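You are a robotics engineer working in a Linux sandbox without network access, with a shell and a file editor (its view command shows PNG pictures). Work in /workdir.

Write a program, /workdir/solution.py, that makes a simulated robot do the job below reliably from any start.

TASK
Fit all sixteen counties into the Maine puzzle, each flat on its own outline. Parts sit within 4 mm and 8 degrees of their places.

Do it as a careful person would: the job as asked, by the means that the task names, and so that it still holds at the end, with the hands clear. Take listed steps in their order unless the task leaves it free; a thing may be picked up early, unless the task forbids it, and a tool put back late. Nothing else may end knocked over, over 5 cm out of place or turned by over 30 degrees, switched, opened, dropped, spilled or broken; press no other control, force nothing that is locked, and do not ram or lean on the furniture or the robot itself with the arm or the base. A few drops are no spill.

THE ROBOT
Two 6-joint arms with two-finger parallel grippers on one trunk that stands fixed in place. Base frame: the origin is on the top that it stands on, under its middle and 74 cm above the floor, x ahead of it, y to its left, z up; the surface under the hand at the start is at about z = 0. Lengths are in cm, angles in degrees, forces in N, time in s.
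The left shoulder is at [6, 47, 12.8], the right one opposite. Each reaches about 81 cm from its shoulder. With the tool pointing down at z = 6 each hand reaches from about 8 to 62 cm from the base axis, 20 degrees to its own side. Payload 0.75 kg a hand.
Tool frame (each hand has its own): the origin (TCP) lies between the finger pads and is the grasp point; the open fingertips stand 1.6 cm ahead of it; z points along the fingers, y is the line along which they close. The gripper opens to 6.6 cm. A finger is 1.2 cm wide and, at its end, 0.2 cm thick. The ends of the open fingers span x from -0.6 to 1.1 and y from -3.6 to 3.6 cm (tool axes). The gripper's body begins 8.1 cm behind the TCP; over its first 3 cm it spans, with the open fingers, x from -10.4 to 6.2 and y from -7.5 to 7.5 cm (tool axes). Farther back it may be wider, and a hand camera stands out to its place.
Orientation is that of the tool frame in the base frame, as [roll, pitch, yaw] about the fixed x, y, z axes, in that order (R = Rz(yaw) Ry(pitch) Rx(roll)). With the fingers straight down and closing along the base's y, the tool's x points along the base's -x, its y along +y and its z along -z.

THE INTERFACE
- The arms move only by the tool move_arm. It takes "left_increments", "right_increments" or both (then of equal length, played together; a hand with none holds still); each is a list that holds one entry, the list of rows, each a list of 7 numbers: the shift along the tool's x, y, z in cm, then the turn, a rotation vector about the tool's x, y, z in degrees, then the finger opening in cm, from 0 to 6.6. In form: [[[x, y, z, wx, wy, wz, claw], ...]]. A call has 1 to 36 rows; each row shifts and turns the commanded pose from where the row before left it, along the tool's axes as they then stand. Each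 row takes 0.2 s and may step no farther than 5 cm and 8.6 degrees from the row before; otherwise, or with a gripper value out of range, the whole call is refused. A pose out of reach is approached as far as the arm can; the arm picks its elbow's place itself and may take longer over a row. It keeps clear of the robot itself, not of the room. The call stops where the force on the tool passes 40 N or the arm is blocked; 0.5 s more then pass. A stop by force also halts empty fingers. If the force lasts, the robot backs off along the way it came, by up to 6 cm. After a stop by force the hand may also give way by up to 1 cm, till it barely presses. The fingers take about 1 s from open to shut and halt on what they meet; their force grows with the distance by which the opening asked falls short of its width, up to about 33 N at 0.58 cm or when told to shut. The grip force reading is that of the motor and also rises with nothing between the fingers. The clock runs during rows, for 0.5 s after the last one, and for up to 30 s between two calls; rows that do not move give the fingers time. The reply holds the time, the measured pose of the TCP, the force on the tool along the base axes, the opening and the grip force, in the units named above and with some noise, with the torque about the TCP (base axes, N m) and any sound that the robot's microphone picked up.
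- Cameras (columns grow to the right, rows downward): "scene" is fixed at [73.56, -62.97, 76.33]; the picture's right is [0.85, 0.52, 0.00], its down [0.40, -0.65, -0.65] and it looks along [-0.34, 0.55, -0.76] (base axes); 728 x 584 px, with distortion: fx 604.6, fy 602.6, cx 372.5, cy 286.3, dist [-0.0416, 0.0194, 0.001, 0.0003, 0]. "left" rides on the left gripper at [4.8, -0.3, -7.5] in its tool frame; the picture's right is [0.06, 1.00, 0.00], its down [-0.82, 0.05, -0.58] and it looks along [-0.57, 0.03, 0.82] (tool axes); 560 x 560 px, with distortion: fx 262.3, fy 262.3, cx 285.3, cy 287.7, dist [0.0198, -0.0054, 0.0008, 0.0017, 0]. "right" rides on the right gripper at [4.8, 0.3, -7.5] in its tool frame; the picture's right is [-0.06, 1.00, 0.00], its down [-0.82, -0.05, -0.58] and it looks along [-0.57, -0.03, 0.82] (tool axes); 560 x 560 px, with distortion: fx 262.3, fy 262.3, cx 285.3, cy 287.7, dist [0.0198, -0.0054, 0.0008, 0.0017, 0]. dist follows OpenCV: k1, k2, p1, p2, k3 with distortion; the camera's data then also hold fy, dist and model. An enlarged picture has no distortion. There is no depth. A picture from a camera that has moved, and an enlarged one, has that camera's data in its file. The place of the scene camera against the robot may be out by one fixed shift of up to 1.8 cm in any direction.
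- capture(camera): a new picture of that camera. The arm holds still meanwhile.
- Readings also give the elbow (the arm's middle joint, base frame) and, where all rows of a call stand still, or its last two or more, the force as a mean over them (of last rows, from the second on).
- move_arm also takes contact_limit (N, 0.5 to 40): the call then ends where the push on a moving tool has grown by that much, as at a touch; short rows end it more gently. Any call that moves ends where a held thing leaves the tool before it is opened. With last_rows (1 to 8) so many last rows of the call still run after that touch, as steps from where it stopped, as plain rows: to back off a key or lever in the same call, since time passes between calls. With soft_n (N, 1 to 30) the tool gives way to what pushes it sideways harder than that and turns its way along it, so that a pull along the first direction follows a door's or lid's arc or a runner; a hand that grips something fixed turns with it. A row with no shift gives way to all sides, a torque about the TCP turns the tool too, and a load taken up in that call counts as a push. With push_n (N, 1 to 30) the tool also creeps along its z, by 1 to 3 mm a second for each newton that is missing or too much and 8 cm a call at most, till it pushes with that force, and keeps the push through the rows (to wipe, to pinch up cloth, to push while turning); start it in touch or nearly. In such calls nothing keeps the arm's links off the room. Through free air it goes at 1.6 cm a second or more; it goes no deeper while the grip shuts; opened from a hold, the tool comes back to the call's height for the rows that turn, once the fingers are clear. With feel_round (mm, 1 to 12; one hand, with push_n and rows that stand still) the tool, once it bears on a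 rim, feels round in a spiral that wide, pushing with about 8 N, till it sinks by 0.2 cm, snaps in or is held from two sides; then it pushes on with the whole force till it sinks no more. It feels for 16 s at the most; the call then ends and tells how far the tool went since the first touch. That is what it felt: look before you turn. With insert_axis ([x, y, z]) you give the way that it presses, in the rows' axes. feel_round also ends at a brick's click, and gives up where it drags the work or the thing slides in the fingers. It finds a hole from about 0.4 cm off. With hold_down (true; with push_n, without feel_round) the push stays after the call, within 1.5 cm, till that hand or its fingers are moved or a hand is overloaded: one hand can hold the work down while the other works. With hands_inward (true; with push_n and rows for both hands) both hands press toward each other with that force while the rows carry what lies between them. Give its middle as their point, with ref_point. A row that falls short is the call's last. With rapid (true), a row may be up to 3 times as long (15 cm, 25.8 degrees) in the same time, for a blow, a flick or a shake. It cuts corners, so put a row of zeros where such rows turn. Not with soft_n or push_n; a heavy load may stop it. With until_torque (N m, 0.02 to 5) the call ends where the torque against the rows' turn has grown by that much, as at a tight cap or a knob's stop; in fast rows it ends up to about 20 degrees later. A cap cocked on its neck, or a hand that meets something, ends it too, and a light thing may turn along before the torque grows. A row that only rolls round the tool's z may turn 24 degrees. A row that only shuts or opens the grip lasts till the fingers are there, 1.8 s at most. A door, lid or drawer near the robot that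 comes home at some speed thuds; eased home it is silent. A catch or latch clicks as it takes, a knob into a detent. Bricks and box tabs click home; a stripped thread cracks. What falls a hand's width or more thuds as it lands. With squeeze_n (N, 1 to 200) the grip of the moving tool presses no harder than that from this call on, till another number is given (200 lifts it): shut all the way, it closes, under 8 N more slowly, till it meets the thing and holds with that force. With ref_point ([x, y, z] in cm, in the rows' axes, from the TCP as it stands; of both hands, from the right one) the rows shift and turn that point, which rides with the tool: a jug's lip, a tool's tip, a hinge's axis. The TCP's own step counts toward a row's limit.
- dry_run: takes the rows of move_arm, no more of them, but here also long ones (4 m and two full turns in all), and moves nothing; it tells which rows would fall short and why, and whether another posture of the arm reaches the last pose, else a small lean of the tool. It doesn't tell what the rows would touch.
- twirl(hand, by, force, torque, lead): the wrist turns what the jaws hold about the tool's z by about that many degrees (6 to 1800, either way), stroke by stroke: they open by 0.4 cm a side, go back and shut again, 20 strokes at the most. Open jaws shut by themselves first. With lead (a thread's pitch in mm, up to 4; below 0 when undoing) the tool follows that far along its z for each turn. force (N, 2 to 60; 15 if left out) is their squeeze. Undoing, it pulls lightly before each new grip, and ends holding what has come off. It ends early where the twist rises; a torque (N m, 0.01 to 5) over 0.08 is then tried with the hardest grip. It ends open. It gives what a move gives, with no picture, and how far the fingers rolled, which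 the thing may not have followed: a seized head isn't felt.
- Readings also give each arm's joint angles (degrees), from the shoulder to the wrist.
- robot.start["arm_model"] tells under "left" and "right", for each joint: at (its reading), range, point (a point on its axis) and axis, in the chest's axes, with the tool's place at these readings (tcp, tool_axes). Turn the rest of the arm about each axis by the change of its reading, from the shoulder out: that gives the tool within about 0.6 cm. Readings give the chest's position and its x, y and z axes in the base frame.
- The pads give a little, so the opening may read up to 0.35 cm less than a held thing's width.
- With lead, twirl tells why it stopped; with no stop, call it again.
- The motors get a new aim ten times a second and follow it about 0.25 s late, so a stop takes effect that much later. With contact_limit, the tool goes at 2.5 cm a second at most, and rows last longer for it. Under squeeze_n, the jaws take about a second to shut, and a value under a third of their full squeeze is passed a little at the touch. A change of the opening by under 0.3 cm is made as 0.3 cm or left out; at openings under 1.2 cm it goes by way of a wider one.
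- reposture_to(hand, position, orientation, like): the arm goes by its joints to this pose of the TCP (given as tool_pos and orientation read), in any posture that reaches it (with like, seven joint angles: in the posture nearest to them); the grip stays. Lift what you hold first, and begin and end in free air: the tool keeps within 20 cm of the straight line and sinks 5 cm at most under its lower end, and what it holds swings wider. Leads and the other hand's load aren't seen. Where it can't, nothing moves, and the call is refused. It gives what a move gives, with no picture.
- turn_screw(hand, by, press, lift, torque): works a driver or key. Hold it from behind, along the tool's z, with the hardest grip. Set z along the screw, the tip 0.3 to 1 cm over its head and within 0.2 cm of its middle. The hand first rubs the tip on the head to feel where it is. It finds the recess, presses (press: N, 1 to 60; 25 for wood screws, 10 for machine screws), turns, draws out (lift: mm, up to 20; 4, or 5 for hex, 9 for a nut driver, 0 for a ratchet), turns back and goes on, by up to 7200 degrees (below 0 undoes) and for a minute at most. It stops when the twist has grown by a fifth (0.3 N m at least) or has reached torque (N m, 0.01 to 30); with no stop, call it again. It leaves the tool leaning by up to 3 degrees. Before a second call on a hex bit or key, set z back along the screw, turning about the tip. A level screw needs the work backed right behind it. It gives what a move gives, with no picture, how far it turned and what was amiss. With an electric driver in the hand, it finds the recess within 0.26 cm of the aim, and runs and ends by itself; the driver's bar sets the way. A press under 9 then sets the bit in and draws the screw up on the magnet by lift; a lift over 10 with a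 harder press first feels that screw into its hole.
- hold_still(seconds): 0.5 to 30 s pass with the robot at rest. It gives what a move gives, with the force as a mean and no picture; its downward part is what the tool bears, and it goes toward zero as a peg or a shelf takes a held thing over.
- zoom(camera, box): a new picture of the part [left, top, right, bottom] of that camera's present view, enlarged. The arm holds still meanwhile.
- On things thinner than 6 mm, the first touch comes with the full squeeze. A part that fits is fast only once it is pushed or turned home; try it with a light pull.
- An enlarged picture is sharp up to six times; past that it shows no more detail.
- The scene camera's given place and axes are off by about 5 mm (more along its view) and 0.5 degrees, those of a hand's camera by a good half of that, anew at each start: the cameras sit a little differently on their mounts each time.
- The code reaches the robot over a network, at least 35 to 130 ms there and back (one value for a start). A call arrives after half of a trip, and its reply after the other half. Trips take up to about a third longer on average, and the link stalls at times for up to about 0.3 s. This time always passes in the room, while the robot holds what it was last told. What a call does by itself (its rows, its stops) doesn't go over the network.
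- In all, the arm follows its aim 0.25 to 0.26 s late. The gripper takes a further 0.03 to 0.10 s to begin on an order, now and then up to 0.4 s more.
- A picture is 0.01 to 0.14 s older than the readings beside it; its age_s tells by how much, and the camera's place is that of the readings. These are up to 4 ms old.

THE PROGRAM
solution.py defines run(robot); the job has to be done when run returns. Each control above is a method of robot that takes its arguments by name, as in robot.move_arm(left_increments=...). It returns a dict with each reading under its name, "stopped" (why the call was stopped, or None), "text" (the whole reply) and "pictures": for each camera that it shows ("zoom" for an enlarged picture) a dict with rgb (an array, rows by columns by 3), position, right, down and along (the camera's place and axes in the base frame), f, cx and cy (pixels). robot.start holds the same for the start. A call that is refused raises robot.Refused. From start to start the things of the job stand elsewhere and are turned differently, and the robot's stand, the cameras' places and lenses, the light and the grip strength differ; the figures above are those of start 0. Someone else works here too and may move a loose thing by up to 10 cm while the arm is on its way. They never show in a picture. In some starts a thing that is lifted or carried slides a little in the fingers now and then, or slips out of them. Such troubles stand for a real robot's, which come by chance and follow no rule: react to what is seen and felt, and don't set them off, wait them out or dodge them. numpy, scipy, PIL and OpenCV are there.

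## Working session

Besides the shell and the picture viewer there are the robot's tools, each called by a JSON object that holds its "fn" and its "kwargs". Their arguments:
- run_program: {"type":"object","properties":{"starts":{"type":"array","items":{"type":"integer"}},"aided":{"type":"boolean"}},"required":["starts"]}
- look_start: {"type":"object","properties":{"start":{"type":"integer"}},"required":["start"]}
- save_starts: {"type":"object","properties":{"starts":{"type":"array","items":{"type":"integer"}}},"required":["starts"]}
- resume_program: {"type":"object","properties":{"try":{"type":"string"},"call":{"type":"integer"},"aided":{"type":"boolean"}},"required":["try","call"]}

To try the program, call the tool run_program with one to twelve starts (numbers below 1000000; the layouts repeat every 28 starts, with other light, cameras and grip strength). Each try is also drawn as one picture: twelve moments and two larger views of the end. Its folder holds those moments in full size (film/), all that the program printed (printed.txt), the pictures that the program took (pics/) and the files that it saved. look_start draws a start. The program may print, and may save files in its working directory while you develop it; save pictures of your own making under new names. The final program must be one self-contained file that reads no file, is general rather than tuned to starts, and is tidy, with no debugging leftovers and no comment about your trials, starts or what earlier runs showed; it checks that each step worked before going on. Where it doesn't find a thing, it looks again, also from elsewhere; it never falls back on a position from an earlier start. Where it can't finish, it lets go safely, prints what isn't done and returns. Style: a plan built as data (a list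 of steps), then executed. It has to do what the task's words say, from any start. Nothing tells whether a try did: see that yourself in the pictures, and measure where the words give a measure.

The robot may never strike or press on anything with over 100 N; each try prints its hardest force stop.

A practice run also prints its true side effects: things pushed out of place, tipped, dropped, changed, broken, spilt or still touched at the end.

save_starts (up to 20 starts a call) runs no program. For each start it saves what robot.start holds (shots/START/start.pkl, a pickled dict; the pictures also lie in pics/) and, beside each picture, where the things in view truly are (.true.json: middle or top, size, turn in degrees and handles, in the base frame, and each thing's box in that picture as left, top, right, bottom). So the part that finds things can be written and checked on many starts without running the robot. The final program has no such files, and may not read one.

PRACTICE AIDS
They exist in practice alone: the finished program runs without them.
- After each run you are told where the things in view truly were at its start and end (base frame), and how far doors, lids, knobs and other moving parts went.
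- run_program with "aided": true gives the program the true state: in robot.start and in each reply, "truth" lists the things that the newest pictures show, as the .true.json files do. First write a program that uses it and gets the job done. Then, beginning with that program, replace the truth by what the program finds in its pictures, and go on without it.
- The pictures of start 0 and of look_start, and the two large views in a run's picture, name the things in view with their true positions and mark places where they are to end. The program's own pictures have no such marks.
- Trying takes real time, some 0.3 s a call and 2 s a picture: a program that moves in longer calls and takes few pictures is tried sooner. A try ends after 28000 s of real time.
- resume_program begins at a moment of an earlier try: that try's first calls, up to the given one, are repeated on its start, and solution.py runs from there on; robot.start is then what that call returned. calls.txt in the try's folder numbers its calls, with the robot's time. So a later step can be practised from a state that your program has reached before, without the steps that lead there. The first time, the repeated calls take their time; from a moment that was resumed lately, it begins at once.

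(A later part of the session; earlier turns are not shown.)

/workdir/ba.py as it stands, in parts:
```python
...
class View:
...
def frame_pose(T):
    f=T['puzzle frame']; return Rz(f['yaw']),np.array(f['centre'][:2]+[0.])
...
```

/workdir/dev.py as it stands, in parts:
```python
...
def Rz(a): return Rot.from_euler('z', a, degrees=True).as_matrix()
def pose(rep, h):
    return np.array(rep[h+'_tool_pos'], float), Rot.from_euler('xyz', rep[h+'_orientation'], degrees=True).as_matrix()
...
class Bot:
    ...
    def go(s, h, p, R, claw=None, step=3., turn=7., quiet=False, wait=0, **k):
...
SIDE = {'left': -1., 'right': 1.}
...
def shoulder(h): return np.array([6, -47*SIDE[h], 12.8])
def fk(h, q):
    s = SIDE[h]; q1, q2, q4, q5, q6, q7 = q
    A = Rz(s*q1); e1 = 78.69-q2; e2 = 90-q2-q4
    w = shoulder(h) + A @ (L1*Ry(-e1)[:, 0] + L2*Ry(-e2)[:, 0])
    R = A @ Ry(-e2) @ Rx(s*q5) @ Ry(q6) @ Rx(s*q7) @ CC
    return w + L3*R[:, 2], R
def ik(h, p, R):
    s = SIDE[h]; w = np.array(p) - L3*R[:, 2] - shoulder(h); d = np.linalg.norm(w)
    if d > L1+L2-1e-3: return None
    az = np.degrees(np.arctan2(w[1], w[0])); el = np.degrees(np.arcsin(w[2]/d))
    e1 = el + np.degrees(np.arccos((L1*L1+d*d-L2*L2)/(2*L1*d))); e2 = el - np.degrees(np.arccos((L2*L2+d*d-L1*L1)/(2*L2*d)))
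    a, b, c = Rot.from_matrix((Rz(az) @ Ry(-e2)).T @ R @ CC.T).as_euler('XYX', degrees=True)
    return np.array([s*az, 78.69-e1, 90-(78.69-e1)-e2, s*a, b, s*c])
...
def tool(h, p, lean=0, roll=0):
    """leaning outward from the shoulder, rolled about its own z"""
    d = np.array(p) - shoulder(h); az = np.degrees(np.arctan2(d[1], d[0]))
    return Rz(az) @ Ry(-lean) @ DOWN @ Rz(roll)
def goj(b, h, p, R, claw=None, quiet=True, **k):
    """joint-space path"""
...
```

```bash
cd /workdir; cat > kin2.py <<'EOF'
from ba import *
np.set_printoptions(suppress=True,linewidth=220,precision=3)
views=[]
for d in pickle.load(open('views3.pkl','rb')):
    v=View.__new__(View); v.__dict__=d
    if v.tag[1]!='scene': views.append(v)
def rotv(R): return Rot.from_matrix(R).as_rotvec(degrees=True)
for tag in sorted({v.tag for v in views}):
    h=tag[1]; vs=[v for v in views if v.tag==tag and 'dist' in v.pic]; zs=[v for v in views if v.tag==tag and 'dist' not in v.pic]
    m=[];
    for v in vs:
        p,R=pose(v.rep,h); m.append(np.r_[R.T@(v.pic['position']-p),(np.array([v.pic['right'],v.pic['down'],v.pic['along']])@R).ravel()])
    print(tag,np.mean(m,0).round(4),np.std(m,0)[:4])
    print(' cap-zoom',np.std([z.c-v.c-(z.c0-v.c0) for v,z in zip(vs,zs)],0),np.std([rotv(z.R.T@v.R) for v,z in zip(vs,zs)],0), 'creep',np.std([z.c0-v.c0 for v,z in zip(vs,zs)],0))
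    mp=np.mean(m,0)[:3]; mR=Rot.from_matrix(np.mean(m,0)[3:].reshape(3,3)).as_matrix().T
    T=pickle.load(open(f'runs/{tag[0]}/log.pkl','rb'))[1]; Rw,pw=frame_pose(T)
    D=[]
    for v in vs:
        Rc=Rw@v.R0.T; R=Rc@mR.T; p=v.pic['position']-R@mp; q=ik(h,p,R)
        Rt=Rw@v.R.T@mR.T; pt=Rw@v.c+pw-Rt@mp; qt=ik(h,pt,Rt)
        D.append((q,qt-q,ik(h,*v.cmd)-q,pt-p,rotv(R.T@Rt)))
    if tag[0]=='006_start4' :
        for d in D: print(d[0].round(0),d[1].round(2),d[2].round(2),d[3].round(2),d[4].round(1))
    pickle.dump((D,[(Rw@v.R.T,Rw@v.c+pw) for v in vs],mp,mR),open(f'kin_{tag[0]}_{h}.pkl','wb'))
EOF
python3 kin2.py
```

```text
('006_start12', 'left') [ 4.739 -0.274 -7.487  0.059  0.998  0.    -0.817  0.049 -0.575 -0.574  0.034  0.818] [0.015 0.019 0.017 0.001]
 cap-zoom [0.019 0.022 0.012] [0.048 0.043 0.022] creep [0.    0.    0.003]
('006_start12', 'right') [ 4.745  0.212 -7.388 -0.06   0.998 -0.    -0.817 -0.05  -0.575 -0.574 -0.035  0.818] [0.014 0.014 0.015 0.001]
 cap-zoom [0.021 0.017 0.013] [0.047 0.042 0.022] creep [0.    0.    0.002]
('006_start4', 'left') [ 4.742 -0.277 -7.493  0.06   0.998 -0.    -0.817  0.049 -0.575 -0.574  0.035  0.818] [0.015 0.017 0.017 0.   ]
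 cap-zoom [0.019 0.017 0.016] [0.041 0.052 0.027] creep [0.003 0.002 0.007]
[ 51.  11.  87.   0.  67. -31.] [-1.36 -1.17  1.04  4.54 -0.8  -5.24] [ 0.21  0.59 -0.69 -0.02 -0.3  -0.14] [-0.42 -0.05  0.45] [ 2.7 -2.9  2.1]
[ 45.   3. 107.   0.  41. 165.] [-2.16 -1.07  0.84  5.75 -0.41 -6.81] [-0.38 -0.6   0.25 -0.2  -0.2   0.17] [0.1  0.49 0.43] [-2.3  1.6  0.6]
[ 53.  40.  51.  -0.  88. -63.] [-1.55 -1.9   2.71  4.91 -1.83 -5.52] [ 0.15  0.22  0.58  0.03 -0.16 -0.3 ] [-0.36  0.06  0.44] [ 1.  -4.9  3.7]
[52. 23. 95.  0. 31.  1.] [-1.33 -0.93  0.85  4.24 -0.69 -4.89] [-0.06  0.49  0.06 -0.11  0.28  0.21] [0.3  0.42 0.49] [ 1.5 -0.9  0.1]
[37. 15. 93.  1. 43.  2.] [-1.53 -0.94  0.6   4.48 -0.38 -5.28] [ 0.11 -0.67  0.08 -0.63 -0.14  0.52] [0.07 0.34 0.56] [ 2.3 -0.8  0.7]
[54. 26. 74.  0. 64. 14.] [-1.46 -0.87  0.67  4.6  -0.52 -5.35] [-0.16  0.46  0.54 -0.06 -0.25  0.2 ] [-0.11  0.02  0.51] [ 3.8 -0.   1.9]
[  35.   23.   78.    1.   50. -159.] [-2.01 -1.31  1.64  5.53 -1.1  -6.43] [-0.14 -1.18  0.58 -0.6  -0.41  0.11] [0.01 0.62 0.43] [-3.3 -0.1  1.1]
[ 37.  43.  48.   0.  89. -89.] [-1.7  -2.1   3.21  4.94 -2.04 -5.75] [ 0.35 -0.23  0.35 -0.3  -0.02  0.26] [-0.32  0.11  0.41] [-1.2 -4.9  3.8]
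[ 43.  15. 102.   0.  20.  -0.] [-1.39 -0.91  0.71  3.98 -0.58 -4.65] [ 0.25  0.48  0.52 -0.38 -0.29  0.25] [0.43 0.74 0.5 ] [ 0.4 -0.8 -0.1]
[ 37.   5. 120.   3.  12.  -4.] [-1.46 -0.99  0.63  3.52 -0.39 -4.18] [-0.07  0.74 -0.09 -2.82  0.19  2.51] [0.4  0.87 0.49] [-0.3 -0.8 -0.3]
[36. 17. 95.  1. 37. -6.] [-1.5  -0.94  0.73  4.46 -0.54 -5.21] [-0.22  0.21  0.66 -0.69 -0.26  0.49] [0.15 0.46 0.51] [ 1.8 -1.1  0.3]
[54. 27. 75.  0. 62. 27.] [-1.48 -0.83  0.66  4.62 -0.54 -5.35] [-0.12  0.15  1.08 -0.03 -0.47  0.16] [-0.07  0.03  0.48] [3.7 0.8 1.8]
[ 45.  -6. 125.   1.  20. 166.] [-2.28 -1.11  0.86  7.31 -0.41 -8.44] [-0.24 -0.3   0.04 -0.64  0.14  0.62] [0.35 0.82 0.37] [-0.6  1.1 -0.1]
[  44.   45.   38.    0.   82. -153.] [-1.91 -2.58  4.18  5.23 -2.43 -5.97] [-0.22 -0.42  1.34 -0.14 -1.18 -0.52] [-0.15  0.42  0.46] [-4.6 -1.   3.2]
[46. 38. 46.  0. 97. 77.] [-1.77 -0.83  0.79  4.87 -0.47 -5.69] [ 0.29 -1.3   0.5  -0.13 -0.02  0.01] [-0.11  0.03  0.43] [1.9 4.5 4.5]
[ 41.   4. 110.   1.  25.  -5.] [-1.48 -1.    0.62  4.32 -0.39 -5.03] [-0.08 -0.32 -0.15 -0.9   0.19  0.59] [0.25 0.62 0.53] [ 0.7 -1.   0. ]
[ 52.  46.  36.  -0.  98. 124.] [-1.89 -1.59  2.19  5.09 -1.17 -5.85] [ 0.04 -0.7   2.11  0.11 -0.94  0.09] [-0.08  0.21  0.47] [-2.1  4.6  4.6]
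[ 43.  43.  50.   0.  87. 132.] [-1.91 -1.16  1.49  5.02 -0.9  -5.95] [-0.04 -1.04  0.6  -0.13 -0.09  0.09] [-0.05  0.15  0.4 ] [-2.6  4.3  3.7]
[42. 18. 86.  0. 60. 71.] [-1.8  -0.61  0.13  4.88 -0.03 -5.78] [-0.36 -0.09  0.32 -0.09 -0.   -0.59] [0.05 0.07 0.52] [1.9 3.3 1.6]
[ 51.   5. 109.   0.  35.  -3.] [-1.33 -0.97  0.59  4.31 -0.47 -4.94] [ 0.18  0.52  0.17 -0.1   0.14 -0.16] [0.08 0.25 0.5 ] [ 1.7 -1.1  0.2]
[47. 29. 73.  0. 62. 36.] [-1.55 -0.77  0.58  4.7  -0.42 -5.43] [-0.26  0.42  0.47 -0.01 -0.17  0.11] [-0.01  0.07  0.49] [3.5 1.5 1.7]
[ 48.   6. 105.  -0.  38.  -6.] [-1.38 -1.02  0.69  4.34 -0.5  -5.02] [ 0.13 -0.25  0.12  0.14  0.21 -0.51] [0.03 0.28 0.5 ] [ 1.8 -1.2  0.4]
('006_start4', 'right') [ 4.747  0.214 -7.389 -0.059  0.998 -0.    -0.817 -0.049 -0.575 -0.574 -0.034  0.818] [0.02  0.017 0.015 0.   ]
 cap-zoom [0.019 0.022 0.019] [0.055 0.063 0.027] creep [0.    0.002 0.002]
[ 56.  29.  70.  -0.  50. 166.] [ 1.04 -0.87  2.14 -0.71 -5.08  0.72] [ 0.2   0.14  1.13  0.12 -1.13  0.18] [-0.4   1.05  0.35] [-0.9  3.7 -0.6]
[ 52.  22.  74.  -0.  55. 155.] [ 1.03 -1.1   2.31 -0.73 -5.    0.66] [-0.05 -1.08  0.85  0.07 -0.67 -0.37] [-0.31  0.96  0.38] [-1.6  3.4 -0.7]
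[  49.   24.   84.   -0.   30. -153.] [ 1.11 -0.89  2.3  -1.27 -5.3   1.21] [-0.32  0.19  0.76  0.31 -0.68 -0.59] [-0.52  0.91  0.52] [ 2.   3.4 -0.7]
[ 56.  19.  84.  -0.  49. 155.] [ 1.05 -0.79  1.87 -0.69 -5.    0.73] [ 0.18 -1.01  0.08  0.28 -0.34 -0.05] [-0.33  1.03  0.36] [-1.6  3.6 -0.7]
[  44.   31.   70.    0.   37. -165.] [ 0.85 -1.39  3.16 -0.81 -5.62  0.59] [-0.27  0.1   0.01 -0.13 -0.65 -0.34] [-0.39  0.73  0.52] [ 1.1  3.7 -0.7]
[  54.   25.   79.   -0.   35. -154.] [ 1.2  -0.88  2.18 -1.3  -5.2   1.25] [ 0.11 -1.07  0.09  0.29 -0.03  0.04] [-0.6   0.98  0.55] [ 1.9  3.4 -0.7]
[45. 45. 56.  0. 37. -9.] [ 1.25 -1.47  3.21 -1.88 -6.11  1.74] [-0.04  0.43  0.51 -0.44 -0.66  0.81] [-0.5   1.13  0.82] [ 0.7 -4.3 -0.7]
[  55.   28.   79.   -0.   33. -163.] [ 1.14 -0.75  2.   -1.37 -5.14  1.3 ] [ 0.1  -1.23  0.5   0.01 -0.36 -0.12] [-0.55  0.98  0.55] [ 1.3  3.7 -0.7]
[  45.   48.   41.    0.   50. -156.] [ 0.81 -2.79  6.04 -0.52 -7.13  0.23] [ 0.3  -0.74  1.26 -0.22 -0.89  0.65] [-0.48  0.73  0.49] [ 1.8  3.4 -0.7]
[  52.   32.   66.   -0.   53. -158.] [ 1.08 -1.46  3.27 -0.66 -5.73  0.68] [ 0.   -1.55  0.66  0.27 -0.32 -0.6 ] [-0.5   0.96  0.29] [ 1.5  3.6 -0.7]
[ 55.  47.  29.  -0.  89. -47.] [ 1.38 -4.22  8.76 -0.37 -8.8   0.79] [ 0.25 -1.09  2.47  0.24 -1.86  0.5 ] [-0.74  1.29 -0.03] [ 3.1 -2.9 -0.6]
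[58. 49. 46. -0. 55.  3.] [ 1.39 -0.98  2.41 -1.15 -5.73  1.23] [ 0.2  -0.07  1.21  0.29 -0.84  0.03] [-0.65  1.48  0.52] [-0.1 -4.3 -0.7]
[ 56.  48.  35.  -0.  83. -29.] [ 1.4  -2.72  5.77 -0.43 -7.33  0.82] [-0.24 -2.3   2.31  0.21 -1.44 -0.19] [-0.69  1.42  0.04] [ 2.1 -3.7 -0.6]
[53. 14. 96. -0. 29.  2.] [ 1.8  -0.6   1.27 -3.   -4.96  3.3 ] [-0.29 -1.07  0.21  0.22 -0.04  0.04] [-0.63  1.33  0.85] [-0.2 -4.3 -0.7]
[52. 29. 84. -0. 25. -3.] [ 1.55 -0.57  1.44 -3.05 -5.14  3.25] [-0.18  0.29  0.75  0.26 -0.67 -0.01] [-0.64  1.32  0.83] [ 0.1 -4.3 -0.7]
[51. 36. 77.  0. 25.  4.] [ 1.43 -0.58  1.49 -2.77 -5.19  2.89] [-0.13  0.27  0.44 -0.03 -0.53  0.16] [-0.57  1.31  0.84] [-0.4 -4.3 -0.7]
[54. 34. 71. -0. 44. -7.] [ 1.47 -0.78  1.9  -1.35 -5.44  1.58] [ 0.1   0.51  0.2   0.2  -0.23 -0.44] [-0.57  1.41  0.54] [ 0.5 -4.3 -0.7]
[51. 29. 73. -0. 49. -5.] [ 1.46 -0.88  2.04 -1.15 -5.49  1.38] [ 0.06 -0.56  0.55  0.14 -0.44  0.3 ] [-0.48  1.39  0.5 ] [ 0.3 -4.3 -0.7]
[ 50.  42.  49.  -0.  47. 155.] [ 0.78 -1.67  3.61 -0.86 -5.77  0.5 ] [-0.3  -0.17  0.41  0.13 -0.8   0.38] [-0.31  0.77  0.62] [-1.7  3.5 -0.7]
[  53.   40.   51.   -0.   61. -157.] [ 1.01 -2.04  4.47 -0.52 -6.38  0.45] [ 0.23 -1.96  1.43  0.08 -1.28 -0.45] [-0.52  0.94  0.26] [ 1.6  3.6 -0.7]
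[45. 36. 55. -0. 60. -6.] [ 1.29 -1.68  3.52 -1.   -6.17  1.01] [-0.19 -1.7   1.28  0.02 -0.92  0.22] [-0.36  1.25  0.47] [ 0.6 -4.3 -0.7]
[58. 42. 58. -1. 51.  8.] [ 1.42 -0.67  1.75 -1.26 -5.39  1.41] [-0.3   0.09  0.99  0.7  -0.98 -0.18] [-0.61  1.5   0.54] [-0.5 -4.3 -0.7]
```

```bash
cd /workdir; cat > kin3.py <<'EOF'
from dev import *
from scipy.optimize import least_squares
np.set_printoptions(suppress=True,linewidth=220,precision=2)
def rv(v): return Rot.from_rotvec(v,degrees=True).as_matrix()
def feats(h,q):
    e1=np.radians(78.69-q[1]); e2=np.radians(90-q[1]-q[2]); p,R=fk(h,q); az=Rz(SIDE[h]*q[0])
    zr=(az.T@R[:,2])
    return np.cos(e1),np.cos(e2),zr[0],zr[1]
def pred(h,q,x,mp,mR,bl):
    c1,c2,c3,c4=feats(h,q)
    dq=x[:6].copy()
    dq[1]+=x[18]*c1+x[19]*c2+x[20]*c3; dq[2]+=x[21]*c2+x[22]*c3; dq[4]+=x[23]*c3
    dq+=x[24:30]*bl
    p,R=fk(h,q+dq)
    c=p+R@(mp+x[12:15]); Rc=R@rv(x[15:18])@mR
    S=shoulder(h); B=rv(x[9:12])
    return B@Rc,B@(c-S)+S+x[6:9]
for run in ('006_start12','006_start4'):
  for h in ('left','right'):
    D,cams,mp,mR=pickle.load(open(f'kin_{run}_{h}.pkl','rb'))
    for name,sg in (('rigid',[5]*6+[1]*3+[1]*3+[.5]*3+[1]*3+[1e-4]*12),('sag',[5]*6+[1]*3+[1]*3+[.5]*3+[1]*3+[2]*6+[1e-4]*6),('bl',[5]*6+[1]*3+[1]*3+[.5]*3+[1]*3+[2]*6+[1]*6)):
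        def res(x,prior=True):
            r=[]
            for d,(Rc,c) in zip(D,cams):
                R,p=pred(h,d[0],x,mp,mR,np.sign(d[2]))
                r.append(np.r_[(p-c)/.02,Rot.from_matrix(R@Rc.T).as_rotvec(degrees=True)/.05])
            return np.r_[np.ravel(r),x/sg] if prior else np.array(r)*([.02]*3+[.05]*3)
        x=least_squares(res,np.zeros(30),x_scale=sg).x
        print(run,h,name,np.array2string(res(x,False).std(0),precision=3)); print('    dq',x[:6],'base',x[6:12],'mount',x[12:18],'sag',x[18:24],'bl',x[24:])
EOF
python3 kin3.py
```

```text
006_start12 left rigid [0.012 0.02  0.013 0.027 0.026 0.02 ]
    dq [ 0.18 -0.53 -0.09 -0.82  0.73  1.87] base [ 0.12 -0.1   0.06  0.24  0.48 -0.01] mount [ 0.11 -0.06  0.24 -0.39  0.18 -0.06] sag [ 0.  0. -0.  0. -0. -0.] bl [ 0. -0.  0. -0.  0. -0.]
006_start12 left sag [0.012 0.019 0.013 0.027 0.024 0.019]
    dq [ 0.18 -0.16 -0.3  -0.82  0.67  1.87] base [ 0.12 -0.1   0.14  0.25  0.48 -0.01] mount [ 0.11 -0.06  0.27 -0.4   0.18 -0.06] sag [-0.01 -0.34 -0.08  0.25  0.12 -0.1 ] bl [ 0. -0.  0. -0.  0. -0.]
006_start12 left bl [0.011 0.019 0.013 0.028 0.025 0.019]
    dq [ 0.19 -0.21 -0.26 -0.82  0.67  1.87] base [ 0.12 -0.1   0.12  0.26  0.49 -0.01] mount [ 0.11 -0.06  0.26 -0.4   0.18 -0.06] sag [-0.   -0.31 -0.06  0.2   0.09 -0.08] bl [ 0.   -0.    0.   -0.    0.01 -0.  ]
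006_start12 right rigid [0.01  0.015 0.013 0.02  0.023 0.02 ]
    dq [-0.56  0.12 -0.39  1.63 -1.34 -0.3 ] base [-0.61 -0.09 -0.15  0.1  -0.03 -0.02] mount [-0.07  0.06  0.24 -0.2   0.03 -0.03] sag [ 0. -0. -0. -0. -0. -0.] bl [-0. -0.  0.  0. -0.  0.]
006_start12 right sag [0.01  0.014 0.013 0.02  0.022 0.021]
    dq [-0.56 -0.3   0.25  1.64 -1.33 -0.3 ] base [-0.6  -0.08 -0.23  0.1  -0.04 -0.02] mount [-0.07  0.06  0.18 -0.2   0.03 -0.03] sag [-0.01  0.4   0.14 -0.61 -0.28  0.09] bl [-0. -0. -0.  0. -0.  0.]
006_start12 right bl [0.01  0.014 0.013 0.02  0.021 0.02 ]
    dq [-0.56 -0.3   0.32  1.58 -1.33 -0.3 ] base [-0.6  -0.08 -0.24  0.12 -0.06 -0.02] mount [-0.07  0.06  0.16 -0.2   0.03 -0.03] sag [-0.02  0.43  0.16 -0.69 -0.33  0.11] bl [-0.   -0.   -0.    0.06 -0.    0.01]
006_start4 left rigid [0.014 0.015 0.027 0.029 0.038 0.038]
    dq [-1.56 -0.3  -0.31  4.71 -0.29 -5.31] base [-0.3   0.32 -0.08 -0.04  0.21  0.06] mount [-0.09 -0.14 -0.11 -0.25  0.02  0.26] sag [ 0. -0.  0. -0.  0. -0.] bl [-0.  0. -0.  0.  0. -0.]
006_start4 left sag [0.014 0.014 0.026 0.03  0.038 0.039]
    dq [-1.56 -1.02  0.55  4.72 -0.23 -5.31] base [-0.28  0.3  -0.17 -0.04  0.2   0.06] mount [-0.09 -0.14 -0.14 -0.25  0.02  0.26] sag [ 0.06  0.61  0.17 -0.84 -0.26  0.1 ] bl [-0.  0.  0.  0. -0. -0.]
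006_start4 left bl [0.014 0.014 0.02  0.031 0.038 0.032]
    dq [-1.56 -0.93  0.24  4.69 -0.2  -5.3 ] base [-0.29  0.3  -0.09 -0.08  0.22  0.06] mount [-0.09 -0.14 -0.05 -0.25  0.01  0.26] sag [ 0.06  0.55 -0.   -0.55  0.03 -0.01] bl [-0.    0.02  0.    0.01  0.01 -0.01]
006_start4 right rigid [0.022 0.023 0.017 0.035 0.044 0.032]
    dq [ 0.02  0.04 -0.47 -0.22 -3.78 -0.56] base [-1.41 -0.02 -0.1   0.04  0.24  0.  ] mount [-0.15  0.18  0.42  0.07 -0.23 -0.08] sag [ 0. -0. -0. -0. -0. -0.] bl [ 0.  0. -0.  0.  0. -0.]
006_start4 right sag [0.02  0.023 0.017 0.035 0.043 0.031]
    dq [ 0.01 -0.69  0.75 -0.23 -3.56 -0.57] base [-1.42 -0.   -0.2   0.06  0.24  0.  ] mount [-0.15  0.18  0.42  0.08 -0.24 -0.08] sag [ 0.05  0.74 -0.09 -1.42  0.1  -0.12] bl [ 0.  0.  0.  0.  0. -0.]
006_start4 right bl [0.02  0.023 0.017 0.035 0.043 0.031]
    dq [ 0.02 -0.76  0.78 -0.24 -3.43 -0.56] base [-1.41  0.   -0.21  0.09  0.22  0.  ] mount [-0.15  0.18  0.41  0.08 -0.24 -0.08] sag [ 0.05  0.84 -0.09 -1.46  0.07 -0.1 ] bl [0.   0.   0.03 0.01 0.14 0.  ]
```

```bash
cd /workdir; cat > solution.py <<'EOF'
import sys; sys.path.insert(0, '/workdir')
from dev import *
def run(robot):
    t0 = time.time()
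    b = Bot(robot); rng = np.random.default_rng(0); log = []
    for h, p, lean, roll in (('left', [45, 8, 9], 0, 0), ('left', [58, 3, 12], 38, 165), ('right', [30, -35, 9], 0, 60)):
        if h == 'right': goj(b, 'left', [25, 40, 25], tool('left', [25, 40, 25]))
        goj(b, h, np.add(p, [-3, 0, 3]), tool(h, p, lean, roll)); goj(b, h, p, tool(h, p, lean, roll))
        q0 = ik(h, *b.cmd[h]); A = np.array([.8, 1.6, 1.6, 1., 1., 1.]); L = []
        seq = list(np.r_[np.linspace(0, 1, 9)[1:], np.linspace(1, -1, 17)[1:], np.linspace(-1, 0, 9)[1:]][:, None]*A*[1, 1, -1, 1, 1, 1])
        seq += [A*rng.uniform(-1, 1, 6) for i in range(30)]
        for k, d in enumerate(seq):
            rep = b.go(h, *fk(h, q0+d), quiet=True)
            L.append((q0+d, ik(h, *pose(rep, h)), rep[h+'_wrist_force'], rep['clock']))
            if k % 10 == 9:
                rep = robot.hold_still(seconds=1.5); L.append((q0+d, ik(h, *pose(rep, h)), rep[h+'_wrist_force'], rep['clock']))
        log.append(L)
    h = 'right'; pics = []
    for h in ('left', 'right'):
        p = [22, 25*-SIDE[h], 10]; goj(b, h, [22, 25*-SIDE[h], 18], tool(h, p)); goj(b, h, p, tool(h, p))
        for c in (6.6, 4, 2, 1.2, 0):
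            rep = b.go(h, *b.cmd[h], claw=c, wait=6, quiet=True)
            pics.append((h, rep[h+'_width'], robot.capture(camera=h)['pictures'][h], robot.zoom(camera=h, box=[170, 150, 400, 380])['pictures']['zoom']))
    pickle.dump((log, pics), open('log.pkl', 'wb'))
    print(time.time()-t0)
EOF
```

```text
(no output)
```

{"fn": "run_program", "kwargs": {"starts": [12,4]}}

```text
start 12: the program ran to its end; ended at 243 s after 245 calls; force stops 0; side effects: none; picture: runs/007_start12/film.png
truly, at the start (base frame, cm): puzzle frame middle [34.5, 2.0, 1.3], turned 90.0 degrees; aroostook piece middle [42.8, -27.0, 1.9], turned 76.0 degrees; somerset piece middle [38.4, 39.3, 1.9], turned 62.0 degrees; piscataquis piece middle [29.2, -21.6, 1.9], turned 21.0 degrees; penobscot piece middle [35.7, 23.5, 1.9], turned 157.0 degrees; washington piece middle [14.3, -20.8, 1.6], turned -141.0 degrees; oxford piece middle [17.4, 27.1, 1.9], turned -111.0 degrees; franklin piece middle [30.1, -35.8, 1.9], turned 15.0 degrees; hancock piece middle [23.4, 39.2, 1.9], turned 147.0 degrees; kennebec piece middle [50.1, -38.8, 1.9], turned -95.0 degrees; waldo piece middle [25.9, 19.8, 1.9], turned -14.0 degrees; cumberland piece middle [39.5, -15.3, 1.9], turned -106.0 degrees; york piece middle [49.7, 30.3, 1.9], turned -145.0 degrees; androscoggin piece middle [36.0, -38.0, 1.9], turned -167.0 degrees; lincoln piece middle [46.5, 24.1, 1.9], turned 83.0 degrees; sagadahoc piece middle [23.7, -38.2, 1.9], turned -171.0 degrees
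truly, at the end (base frame, cm): puzzle frame middle [34.5, 2.0, 1.3], turned 90.0 degrees; aroostook piece middle [42.8, -27.0, 1.9], turned 76.0 degrees; somerset piece middle [38.4, 39.3, 1.9], turned 62.0 degrees; piscataquis piece middle [29.2, -21.6, 1.9], turned 21.0 degrees; penobscot piece middle [35.7, 23.5, 1.9], turned 157.0 degrees; washington piece middle [14.3, -20.8, 1.6], turned -141.0 degrees; oxford piece middle [17.4, 27.1, 1.9], turned -111.0 degrees; franklin piece middle [30.1, -35.8, 1.9], turned 15.0 degrees; hancock piece middle [23.4, 39.2, 1.9], turned 147.0 degrees; kennebec piece middle [50.1, -38.8, 1.9], turned -95.0 degrees; waldo piece middle [25.9, 19.8, 1.9], turned -14.0 degrees; cumberland piece middle [39.5, -15.3, 1.9], turned -106.0 degrees; york piece middle [49.7, 30.3, 1.9], turned -145.0 degrees; androscoggin piece middle [36.0, -38.0, 1.9], turned -167.0 degrees; lincoln piece middle [46.5, 24.1, 1.9], turned 83.0 degrees; sagadahoc piece middle [23.7, -38.2, 1.9], turned -171.0 degrees
goj left [55  3 15] err [-0.32 -0.34 -1.47] [0.6  1.47 0.28] 71.9 None [42.7, 40.6, 0.0, 53.4, -1.5, 49.5, -161.6]
170.16578936576843

start 4: the program ran to its end; ended at 229 s after 245 calls; force stops 0; side effects: none; picture: runs/007_start4/film.png
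truly, at the start (base frame, cm): puzzle frame middle [49.5, 7.0, 1.3], turned 90.0 degrees; aroostook piece middle [57.8, -22.0, 1.9], turned 76.0 degrees; somerset piece middle [53.4, 44.3, 1.9], turned 62.0 degrees; piscataquis piece middle [38.4, -15.4, 1.9], turned -127.0 degrees; penobscot piece middle [51.1, 27.9, 1.9], turned 114.0 degrees; washington piece middle [40.4, -26.6, 1.9], turned 125.0 degrees; oxford piece middle [42.0, 36.4, 1.9], turned 93.0 degrees; franklin piece middle [52.1, -33.0, 1.9], turned 64.0 degrees; hancock piece middle [36.3, 44.3, 1.9], turned -162.0 degrees; kennebec piece middle [62.2, -33.9, 1.9], turned -164.0 degrees; waldo piece middle [18.9, 42.1, 1.3], turned 39.0 degrees; cumberland piece middle [53.1, -10.8, 1.9], turned 92.0 degrees; york piece middle [64.6, 38.1, 1.9], turned 16.0 degrees; androscoggin piece middle [60.7, -10.4, 1.9], turned 122.0 degrees; lincoln piece middle [65.2, 26.4, 1.9], turned -165.0 degrees; sagadahoc piece middle [43.0, -34.5, 1.9], turned 99.0 degrees
truly, at the end (base frame, cm): puzzle frame middle [49.5, 7.0, 1.3], turned 90.0 degrees; aroostook piece middle [57.8, -22.0, 1.9], turned 76.0 degrees; somerset piece middle [53.4, 44.3, 1.9], turned 62.0 degrees; piscataquis piece middle [38.4, -15.4, 1.9], turned -127.0 degrees; penobscot piece middle [51.1, 27.9, 1.9], turned 114.0 degrees; washington piece middle [40.4, -26.6, 1.9], turned 125.0 degrees; oxford piece middle [42.0, 36.4, 1.9], turned 93.0 degrees; franklin piece middle [52.1, -33.0, 1.9], turned 64.0 degrees; hancock piece middle [36.3, 44.3, 1.9], turned -162.0 degrees; kennebec piece middle [62.2, -33.9, 1.9], turned -164.0 degrees; waldo piece middle [18.9, 42.1, 1.3], turned 39.0 degrees; cumberland piece middle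 [53.1, -10.8, 1.9], turned 92.0 degrees; york piece middle [64.6, 38.1, 1.9], turned 16.0 degrees; androscoggin piece middle [60.7, -10.4, 1.9], turned 122.0 degrees; lincoln piece middle [65.2, 26.4, 1.9], turned -165.0 degrees; sagadahoc piece middle [43.0, -34.5, 1.9], turned 99.0 degrees
goj left [55  3 15] err [-0.06 -0.27 -1.49] [ 0.76  1.19 -0.15] 68.0 None [42.5, 40.9, 0.0, 53.1, -1.4, 49.4, -162.4]
161.25270700454712
```

```bash
cd /workdir; python3 -c "import matplotlib; print(matplotlib.__version__)"; cat > plot.py <<'EOF'
import cv2,numpy as np
def panel(series,W=300,H=220,title='',xy=False):
    im=np.full((H,W,3),255,np.uint8); cols=[(200,0,0),(0,0,220),(0,140,0),(0,140,200),(150,0,150),(100,100,100)]
    X=[s[0] if xy else np.arange(len(s)) for s in series]; Y=[s[1] if xy else np.asarray(s) for s in series]
    x0,x1=min(map(np.min,X)),max(map(np.max,X)); y0,y1=min(map(np.min,Y)),max(map(np.max,Y))
    f=lambda x,y:(int(8+(x-x0)/(x1-x0+1e-9)*(W-16)),int(H-8-(y-y0)/(y1-y0+1e-9)*(H-30)))
    cv2.line(im,f(x0,0),f(x1,0),(200,200,200),1)
    for x,y,c in zip(X,Y,cols):
        p=[f(a,b) for a,b in zip(x,y)]
        cv2.polylines(im,[np.array(p)],False,c,1,cv2.LINE_AA)
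        for q in p: cv2.circle(im,q,1,c,-1)
    cv2.putText(im,f'{title} y[{y0:.2f},{y1:.2f}]',(4,13),0,.42,(0,0,0),1,cv2.LINE_AA); cv2.rectangle(im,(0,0),(W-1,H-1),(0,0,0),1)
    return im
EOF
python3 - <<'EOF'
import pickle
from plot import *
rows=[]
for s,ks in ((12,(0,1,2)),(4,(0,1))):
    log,pics=pickle.load(open(f'runs/007_start{s}/log.pkl','rb'))
    for k in ks:
        L=log[k]; c=np.array([l[0] for l in L]); q=np.array([l[1] for l in L]); m=c[7]*0+(c[:35].max(0)+c[:35].min(0))/2
        rows.append(np.hstack([panel([((c-m)[:35,j],(q-m)[:35,j]),((c-m)[35:,j],(q-m)[35:,j])][:1]+[],title=f'{s} p{k} j{j}',xy=True,H=190) for j in range(6)]))
        for j in range(6):
            pass
cv2.imwrite('view/a.png',np.vstack(rows))
EOF
```

```text
Traceback (most recent call last):
  File "<string>", line 1, in <module>
    import matplotlib; print(matplotlib.__version__)
    ^^^^^^^^^^^^^^^^^
ModuleNotFoundError: No module named 'matplotlib'
```

View /workdir/view/a.png

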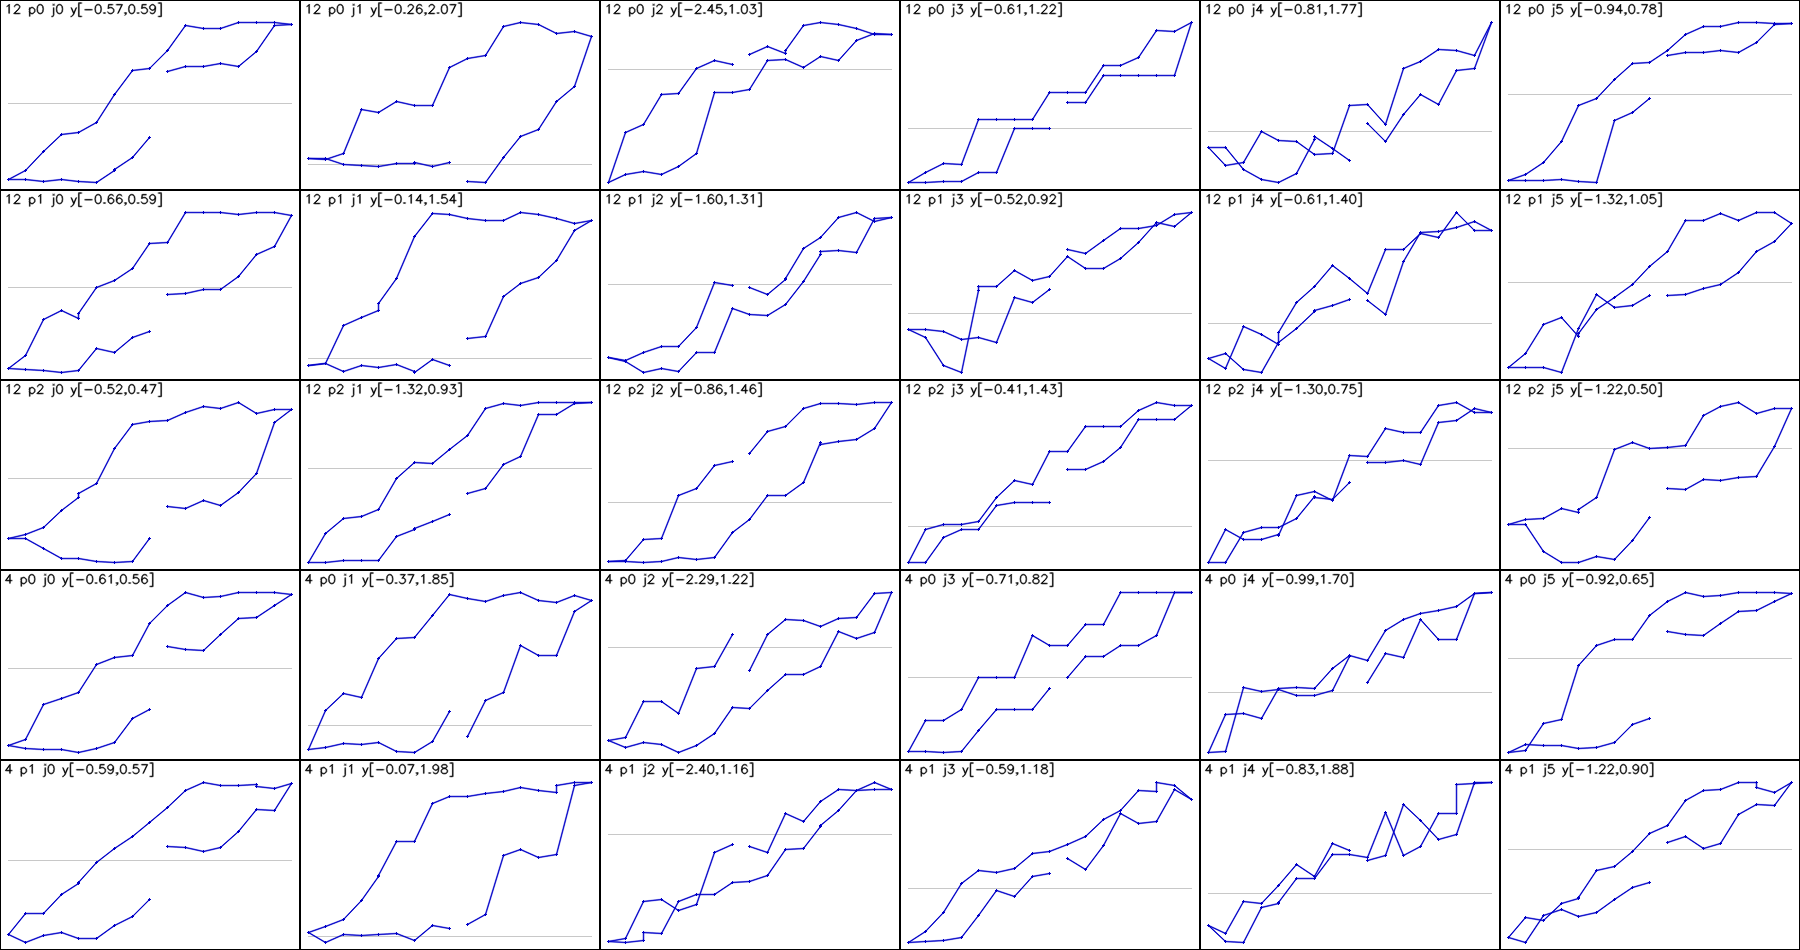

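```bash
cd /workdir; python3 - <<'EOF'
import pickle
from dev import *
np.set_printoptions(suppress=True,linewidth=220,precision=2)
log,pics=pickle.load(open(f'runs/007_start12/log.pkl','rb'))
L=log[2]; q0=L[0][0]
for i,l in enumerate(L[:48]):
    print(i,l[0]-q0,l[1]-q0,l[1]-l[0],fk('right',l[1])[0],l[2],l[3])
ims=[p[3]['rgb'][...,::-1] for p in pics[:5]]+[pics[3][2]['rgb'][...,::-1]]
print([p[1] for p in pics])
ims=[(255*(i/255.)**.6).astype(np.uint8) for i in ims]
cv2.imwrite('view/a.png',np.vstack([np.hstack(ims[:3]),np.hstack(ims[3:])]))
EOF
```

```text
0 [0. 0. 0. 0. 0. 0.] [-0.28 -0.55  0.79  0.52 -0.16 -0.55] [-0.28 -0.55  0.79  0.52 -0.16 -0.55] [ 29.66 -35.04   8.89] [-4.0, -1.4, -1.3] 148.4
1 [ 0.1   0.2  -0.2   0.12  0.12  0.12] [-0.29 -0.49  0.74  0.52 -0.16 -0.56] [-0.39 -0.69  0.94  0.4  -0.28 -0.68] [ 29.69 -35.03   8.89] [-3.2, -3.2, -0.4] 149.2
2 [ 0.2   0.4  -0.4   0.25  0.25  0.25] [-0.24 -0.15  0.41  0.62 -0.12 -0.46] [-0.44 -0.55  0.81  0.37 -0.37 -0.71] [ 29.81 -34.91   8.88] [-3.5, -2.3, -0.6] 150.0
3 [ 0.3   0.6  -0.6   0.38  0.38  0.38] [-0.27 -0.03  0.31  0.78 -0.18 -0.47] [-0.57 -0.63  0.91  0.4  -0.56 -0.84] [ 29.86 -34.85   8.87] [-3.7, -2.2, -1.1] 150.8
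4 [ 0.4  0.8 -0.8  0.5  0.5  0.5] [-0.19  0.56 -0.31  1.1   0.36 -0.43] [-0.59 -0.24  0.49  0.6  -0.14 -0.93] [ 29.93 -34.66   8.88] [-3.5, -2.2, -1.0] 151.6
5 [ 0.5   1.   -1.    0.62  0.62  0.62] [-0.07  0.56 -0.33  1.1   0.38 -0.42] [-0.57 -0.44  0.67  0.47 -0.24 -1.04] [ 29.91 -34.61   8.89] [-3.4, -3.8, -1.3] 152.4
6 [ 0.6   1.2  -1.2   0.75  0.75  0.75] [ 0.25  0.72 -0.64  1.1   0.53 -0.1 ] [-0.35 -0.48  0.56  0.35 -0.22 -0.85] [ 29.95 -34.42   8.96] [-3.3, -2.5, -1.2] 153.2
7 [ 0.7   1.4  -1.4   0.88  0.88  0.88] [ 0.33  0.73 -0.66  1.26  0.49  0.31] [-0.37 -0.67  0.74  0.39 -0.39 -0.57] [ 29.93 -34.33   8.96] [-3.3, -2.9, 0.1] 154.0
8 [ 0.6   1.2  -1.2   0.75  0.75  0.75] [ 0.33  0.73 -0.66  1.26  0.49  0.31] [-0.27 -0.47  0.54  0.51 -0.26 -0.44] [ 29.93 -34.33   8.96] [-2.8, -2.2, -0.2] 154.8
9 [ 0.5   1.   -1.    0.62  0.62  0.62] [ 0.3   0.73 -0.66  1.31  0.62  0.26] [-0.2  -0.27  0.34  0.68 -0.   -0.36] [ 29.89 -34.35   8.96] [-3.2, -2.1, -1.0] 155.6
10 [ 0.5   1.   -1.    0.62  0.62  0.62] [ 0.3   0.73 -0.66  1.31  0.62  0.26] [-0.2  -0.27  0.34  0.68 -0.   -0.36] [ 29.89 -34.35   8.96] [-1.6, -2.4, -2.0] 157.7
11 [ 0.4  0.8 -0.8  0.5  0.5  0.5] [ 0.37  0.73 -0.65  1.21  0.57  0.38] [-0.03 -0.07  0.15  0.71  0.07 -0.12] [ 29.9  -34.34   8.96] [-1.6, -0.6, -0.4] 158.5
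12 [ 0.3   0.6  -0.6   0.38  0.38  0.38] [ 0.34  0.69 -0.59  1.02  0.23  0.33] [ 0.04  0.09  0.01  0.65 -0.14 -0.05] [ 30.01 -34.37   8.95] [2.8, 0.8, -0.6] 159.3
13 [ 0.2   0.4  -0.4   0.25  0.25  0.25] [ 0.35  0.71 -0.62  1.02  0.24  0.24] [ 0.15  0.31 -0.22  0.77 -0.01 -0.01] [ 30.02 -34.36   8.95] [3.5, 1.2, 0.2] 160.1
14 [ 0.1   0.2  -0.2   0.12  0.12  0.12] [ 0.31  0.64 -0.59  1.02  0.28 -0.09] [ 0.21  0.44 -0.39  0.89  0.16 -0.22] [ 30.   -34.39   8.97] [3.5, 3.1, -0.1] 160.9
15 [0. 0. 0. 0. 0. 0.] [ 0.26  0.26 -0.23  0.74 -0.07 -0.11] [ 0.26  0.26 -0.23  0.74 -0.07 -0.11] [ 29.99 -34.52   8.98] [4.5, 2.7, -0.5] 161.7
16 [-0.1  -0.2   0.2  -0.12 -0.12 -0.12] [ 0.25  0.06 -0.04  0.74 -0.06 -0.12] [ 0.35  0.26 -0.24  0.86  0.07  0.  ] [ 29.9  -34.57   8.99] [3.7, 3.7, -0.8] 162.6
17 [-0.2  -0.4   0.4  -0.25 -0.25 -0.25] [ 0.23 -0.13  0.31  0.36 -0.63 -0.06] [ 0.43  0.27 -0.09  0.61 -0.38  0.19] [ 29.96 -34.68   8.92] [3.1, 2.7, -0.9] 163.6
18 [-0.3  -0.6   0.6  -0.38 -0.38 -0.38] [ 0.08 -0.11  0.31  0.4  -0.52 -0.13] [ 0.38  0.49 -0.29  0.78 -0.14  0.24] [ 29.95 -34.75   8.91] [2.3, 3.1, -1.2] 164.4
19 [-0.4 -0.8  0.8 -0.5 -0.5 -0.5] [-0.13 -0.34  0.5   0.21 -0.58 -0.65] [ 0.27  0.46 -0.3   0.71 -0.08 -0.15] [ 29.95 -34.93   8.93] [3.2, 3.2, 1.0] 165.2
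20 [-0.5  -1.    1.   -0.62 -0.62 -0.62] [-0.19 -0.77  1.07 -0.07 -1.09 -0.78] [ 0.31  0.23  0.07  0.55 -0.46 -0.16] [ 29.88 -35.09   8.87] [3.2, 2.8, 0.5] 165.9
21 [-0.5  -1.    1.   -0.62 -0.62 -0.62] [-0.22 -0.78  1.05 -0.07 -1.07 -0.81] [ 0.28  0.22  0.05  0.56 -0.44 -0.19] [ 29.89 -35.1    8.88] [4.5, 3.1, 0.0] 168.0
22 [-0.6  -1.2   1.2  -0.75 -0.75 -0.75] [-0.3  -0.88  1.09 -0.11 -1.14 -0.77] [ 0.3   0.32 -0.11  0.64 -0.39 -0.02] [ 29.92 -35.14   8.91] [5.0, 2.3, -0.1] 168.8
23 [-0.7  -1.4   1.4  -0.88 -0.88 -0.88] [-0.41 -0.9   1.11 -0.11 -1.14 -0.88] [ 0.29  0.5  -0.29  0.77 -0.27 -0.  ] [ 29.93 -35.19   8.91] [3.9, 2.6, -1.0] 169.7
24 [-0.8 -1.6  1.6 -1.  -1.  -1. ] [-0.45 -1.11  1.28 -0.17 -1.01 -0.89] [ 0.35  0.49 -0.32  0.83 -0.01  0.11] [ 29.83 -35.28   8.93] [3.2, 1.9, -0.7] 170.5
25 [-0.9  -1.8   1.8  -1.12 -1.12 -1.12] [-0.48 -1.52  1.66 -0.54 -1.42 -0.94] [ 0.42  0.28 -0.14  0.59 -0.3   0.19] [ 29.83 -35.42   8.94] [4.4, 2.7, -0.7] 171.2
26 [-0.8 -1.6  1.6 -1.  -1.  -1. ] [-0.48 -1.52  1.66 -0.54 -1.42 -0.94] [ 0.32  0.08  0.06  0.46 -0.42  0.06] [ 29.83 -35.42   8.94] [4.4, 2.3, 0.2] 172.0
27 [-0.7  -1.4   1.4  -0.88 -0.88 -0.88] [-0.54 -1.49  1.63 -0.26 -1.04 -1.23] [ 0.16 -0.09  0.23  0.62 -0.16 -0.36] [ 29.7  -35.42   8.94] [-1.5, 0.0, -1.8] 172.9
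28 [-0.6  -1.2   1.2  -0.75 -0.75 -0.75] [-0.6  -1.5   1.64 -0.16 -0.99 -1.35] [-0.   -0.3   0.44  0.59 -0.24 -0.6 ] [ 29.68 -35.43   8.94] [-1.4, -0.1, -0.7] 173.7
29 [-0.5  -1.    1.   -0.62 -0.62 -0.62] [-0.6  -1.5   1.64 -0.16 -0.99 -1.35] [-0.1  -0.5   0.64  0.46 -0.36 -0.72] [ 29.68 -35.43   8.94] [-1.2, -0.9, -1.1] 174.5
30 [-0.4 -0.8  0.8 -0.5 -0.5 -0.5] [-0.62 -1.16  1.57  0.11 -0.87 -1.29] [-0.22 -0.36  0.77  0.61 -0.37 -0.79] [ 29.63 -35.37   8.82] [-3.8, -0.7, -1.0] 175.2
31 [-0.3  -0.6   0.6  -0.38 -0.38 -0.38] [-0.62 -1.05  1.3   0.15 -0.58 -1.32] [-0.32 -0.45  0.7   0.53 -0.2  -0.94] [ 29.67 -35.34   8.89] [-4.1, -2.2, -1.2] 176.1
32 [-0.3  -0.6   0.6  -0.38 -0.38 -0.38] [-0.62 -1.04  1.31  0.15 -0.6  -1.32] [-0.32 -0.44  0.71  0.53 -0.23 -0.94] [ 29.67 -35.34   8.88] [-3.3, -2.2, -0.9] 178.2
33 [-0.2  -0.4   0.4  -0.25 -0.25 -0.25] [-0.62 -0.95  1.24  0.15 -0.62 -1.11] [-0.42 -0.55  0.84  0.4  -0.37 -0.86] [ 29.71 -35.32   8.87] [-2.6, -2.4, -0.9] 178.9
34 [-0.1  -0.2   0.2  -0.12 -0.12 -0.12] [-0.47 -0.84  0.92  0.15 -0.41 -0.86] [-0.37 -0.64  0.72  0.27 -0.28 -0.74] [ 29.78 -35.21   8.97] [-3.2, -2.7, -1.6] 179.8
35 [ 0.41  0.07  0.13 -0.61 -0.98 -1.09] [ 0.05 -0.36  0.69 -0.13 -1.04 -0.91] [-0.36 -0.43  0.56  0.49 -0.06  0.18] [ 30.   -34.92   8.85] [-3.9, -3.3, -0.4] 180.6
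36 [ 0.03 -1.19  1.72 -0.91 -0.22 -0.34] [ 0.2  -0.88  1.32 -0.2  -0.26 -0.93] [ 0.17  0.31 -0.4   0.71 -0.04 -0.59] [ 29.43 -35.16   8.8 ] [4.3, 3.1, -0.2] 181.4
37 [-0.53  0.6   0.66  0.33 -0.96 -0.42] [-0.25  0.06  1.2   0.53 -1.17 -0.93] [ 0.28 -0.53  0.54  0.2  -0.21 -0.51] [ 29.71 -35.     8.42] [-1.6, -1.1, -0.1] 182.2
38 [-0.07 -0.43 -1.27 -0.74  0.77 -0.8 ] [-0.21  0.08 -0.82  0.03  0.58 -1.04] [-0.14  0.51  0.45  0.77 -0.18 -0.24] [ 30.31 -34.85   9.34] [-0.5, -0.2, -2.3] 183.0
39 [ 0.46  0.83 -0.15 -0.19  0.52  0.24] [-0.25  0.6  -0.47  0.35  0.22 -0.64] [-0.71 -0.23 -0.32  0.54 -0.31 -0.87] [ 30.17 -34.83   8.93] [1.0, -1.4, 1.9] 183.8
40 [ 0.44  0.62  0.81  0.7   0.52 -0.77] [-0.06  0.78  0.35  1.24  0.26 -1.09] [-0.5   0.16 -0.46  0.54 -0.26 -0.32] [ 29.54 -34.74   8.48] [2.6, 0.8, 1.1] 184.8
41 [ 0.3  -1.52 -0.04 -0.33 -0.72  0.75] [-0.02 -1.16  0.36  0.57 -0.59 -0.31] [-0.32  0.36  0.4   0.9   0.14 -1.07] [ 30.   -34.72   9.38] [-0.9, 0.7, -2.9] 185.6
42 [-0.75 -1.78 -0.37  0.86 -0.6   0.54] [-1.12 -1.25 -0.    1.57 -0.67 -0.27] [-0.37  0.54  0.36  0.71 -0.07 -0.81] [ 30.33 -34.8    9.6 ] [-0.3, 1.1, -3.9] 186.4
43 [-0.75 -1.78 -0.37  0.86 -0.6   0.54] [-1.08 -1.24 -0.03  1.56 -0.65 -0.23] [-0.33  0.54  0.33  0.71 -0.05 -0.77] [ 30.33 -34.78   9.61] [0.0, 0.9, -3.9] 188.5
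44 [-0.62  0.08  1.67  0.31  0.84  0.02] [-1.1  -0.48  1.67  1.16  0.14 -0.5 ] [-0.48 -0.56  0.    0.85 -0.69 -0.52] [ 29.17 -35.48   8.47] [2.0, -0.1, 2.4] 189.3
45 [ 0.67  0.88  1.09  0.65  0.14 -0.41] [-0.03  0.41  1.64  1.26 -0.08 -0.8 ] [-0.71 -0.47  0.55  0.61 -0.21 -0.39] [ 28.96 -35.01   8.08] [-0.6, -1.5, 0.5] 190.1
46 [-0.05 -1.08  1.09 -0.78  0.03 -0.05] [-0.01 -0.83  1.69 -0.16 -0.54 -0.75] [ 0.05  0.25  0.6   0.62 -0.57 -0.7 ] [ 29.35 -35.29   8.61] [1.0, 2.0, -2.1] 190.9
47 [ 0.18  0.63 -1.05  0.12 -0.3   0.1 ] [ 0.03  0.01 -0.38  0.53 -0.35 -0.34] [-0.14 -0.62  0.67  0.4  -0.05 -0.44] [ 30.25 -34.58   9.17] [-4.0, -2.1, -0.2] 191.7
[6.59, 4.0, 2.0, 1.2, 0.0, 6.59, 4.0, 2.0, 1.2, 0.0]
```

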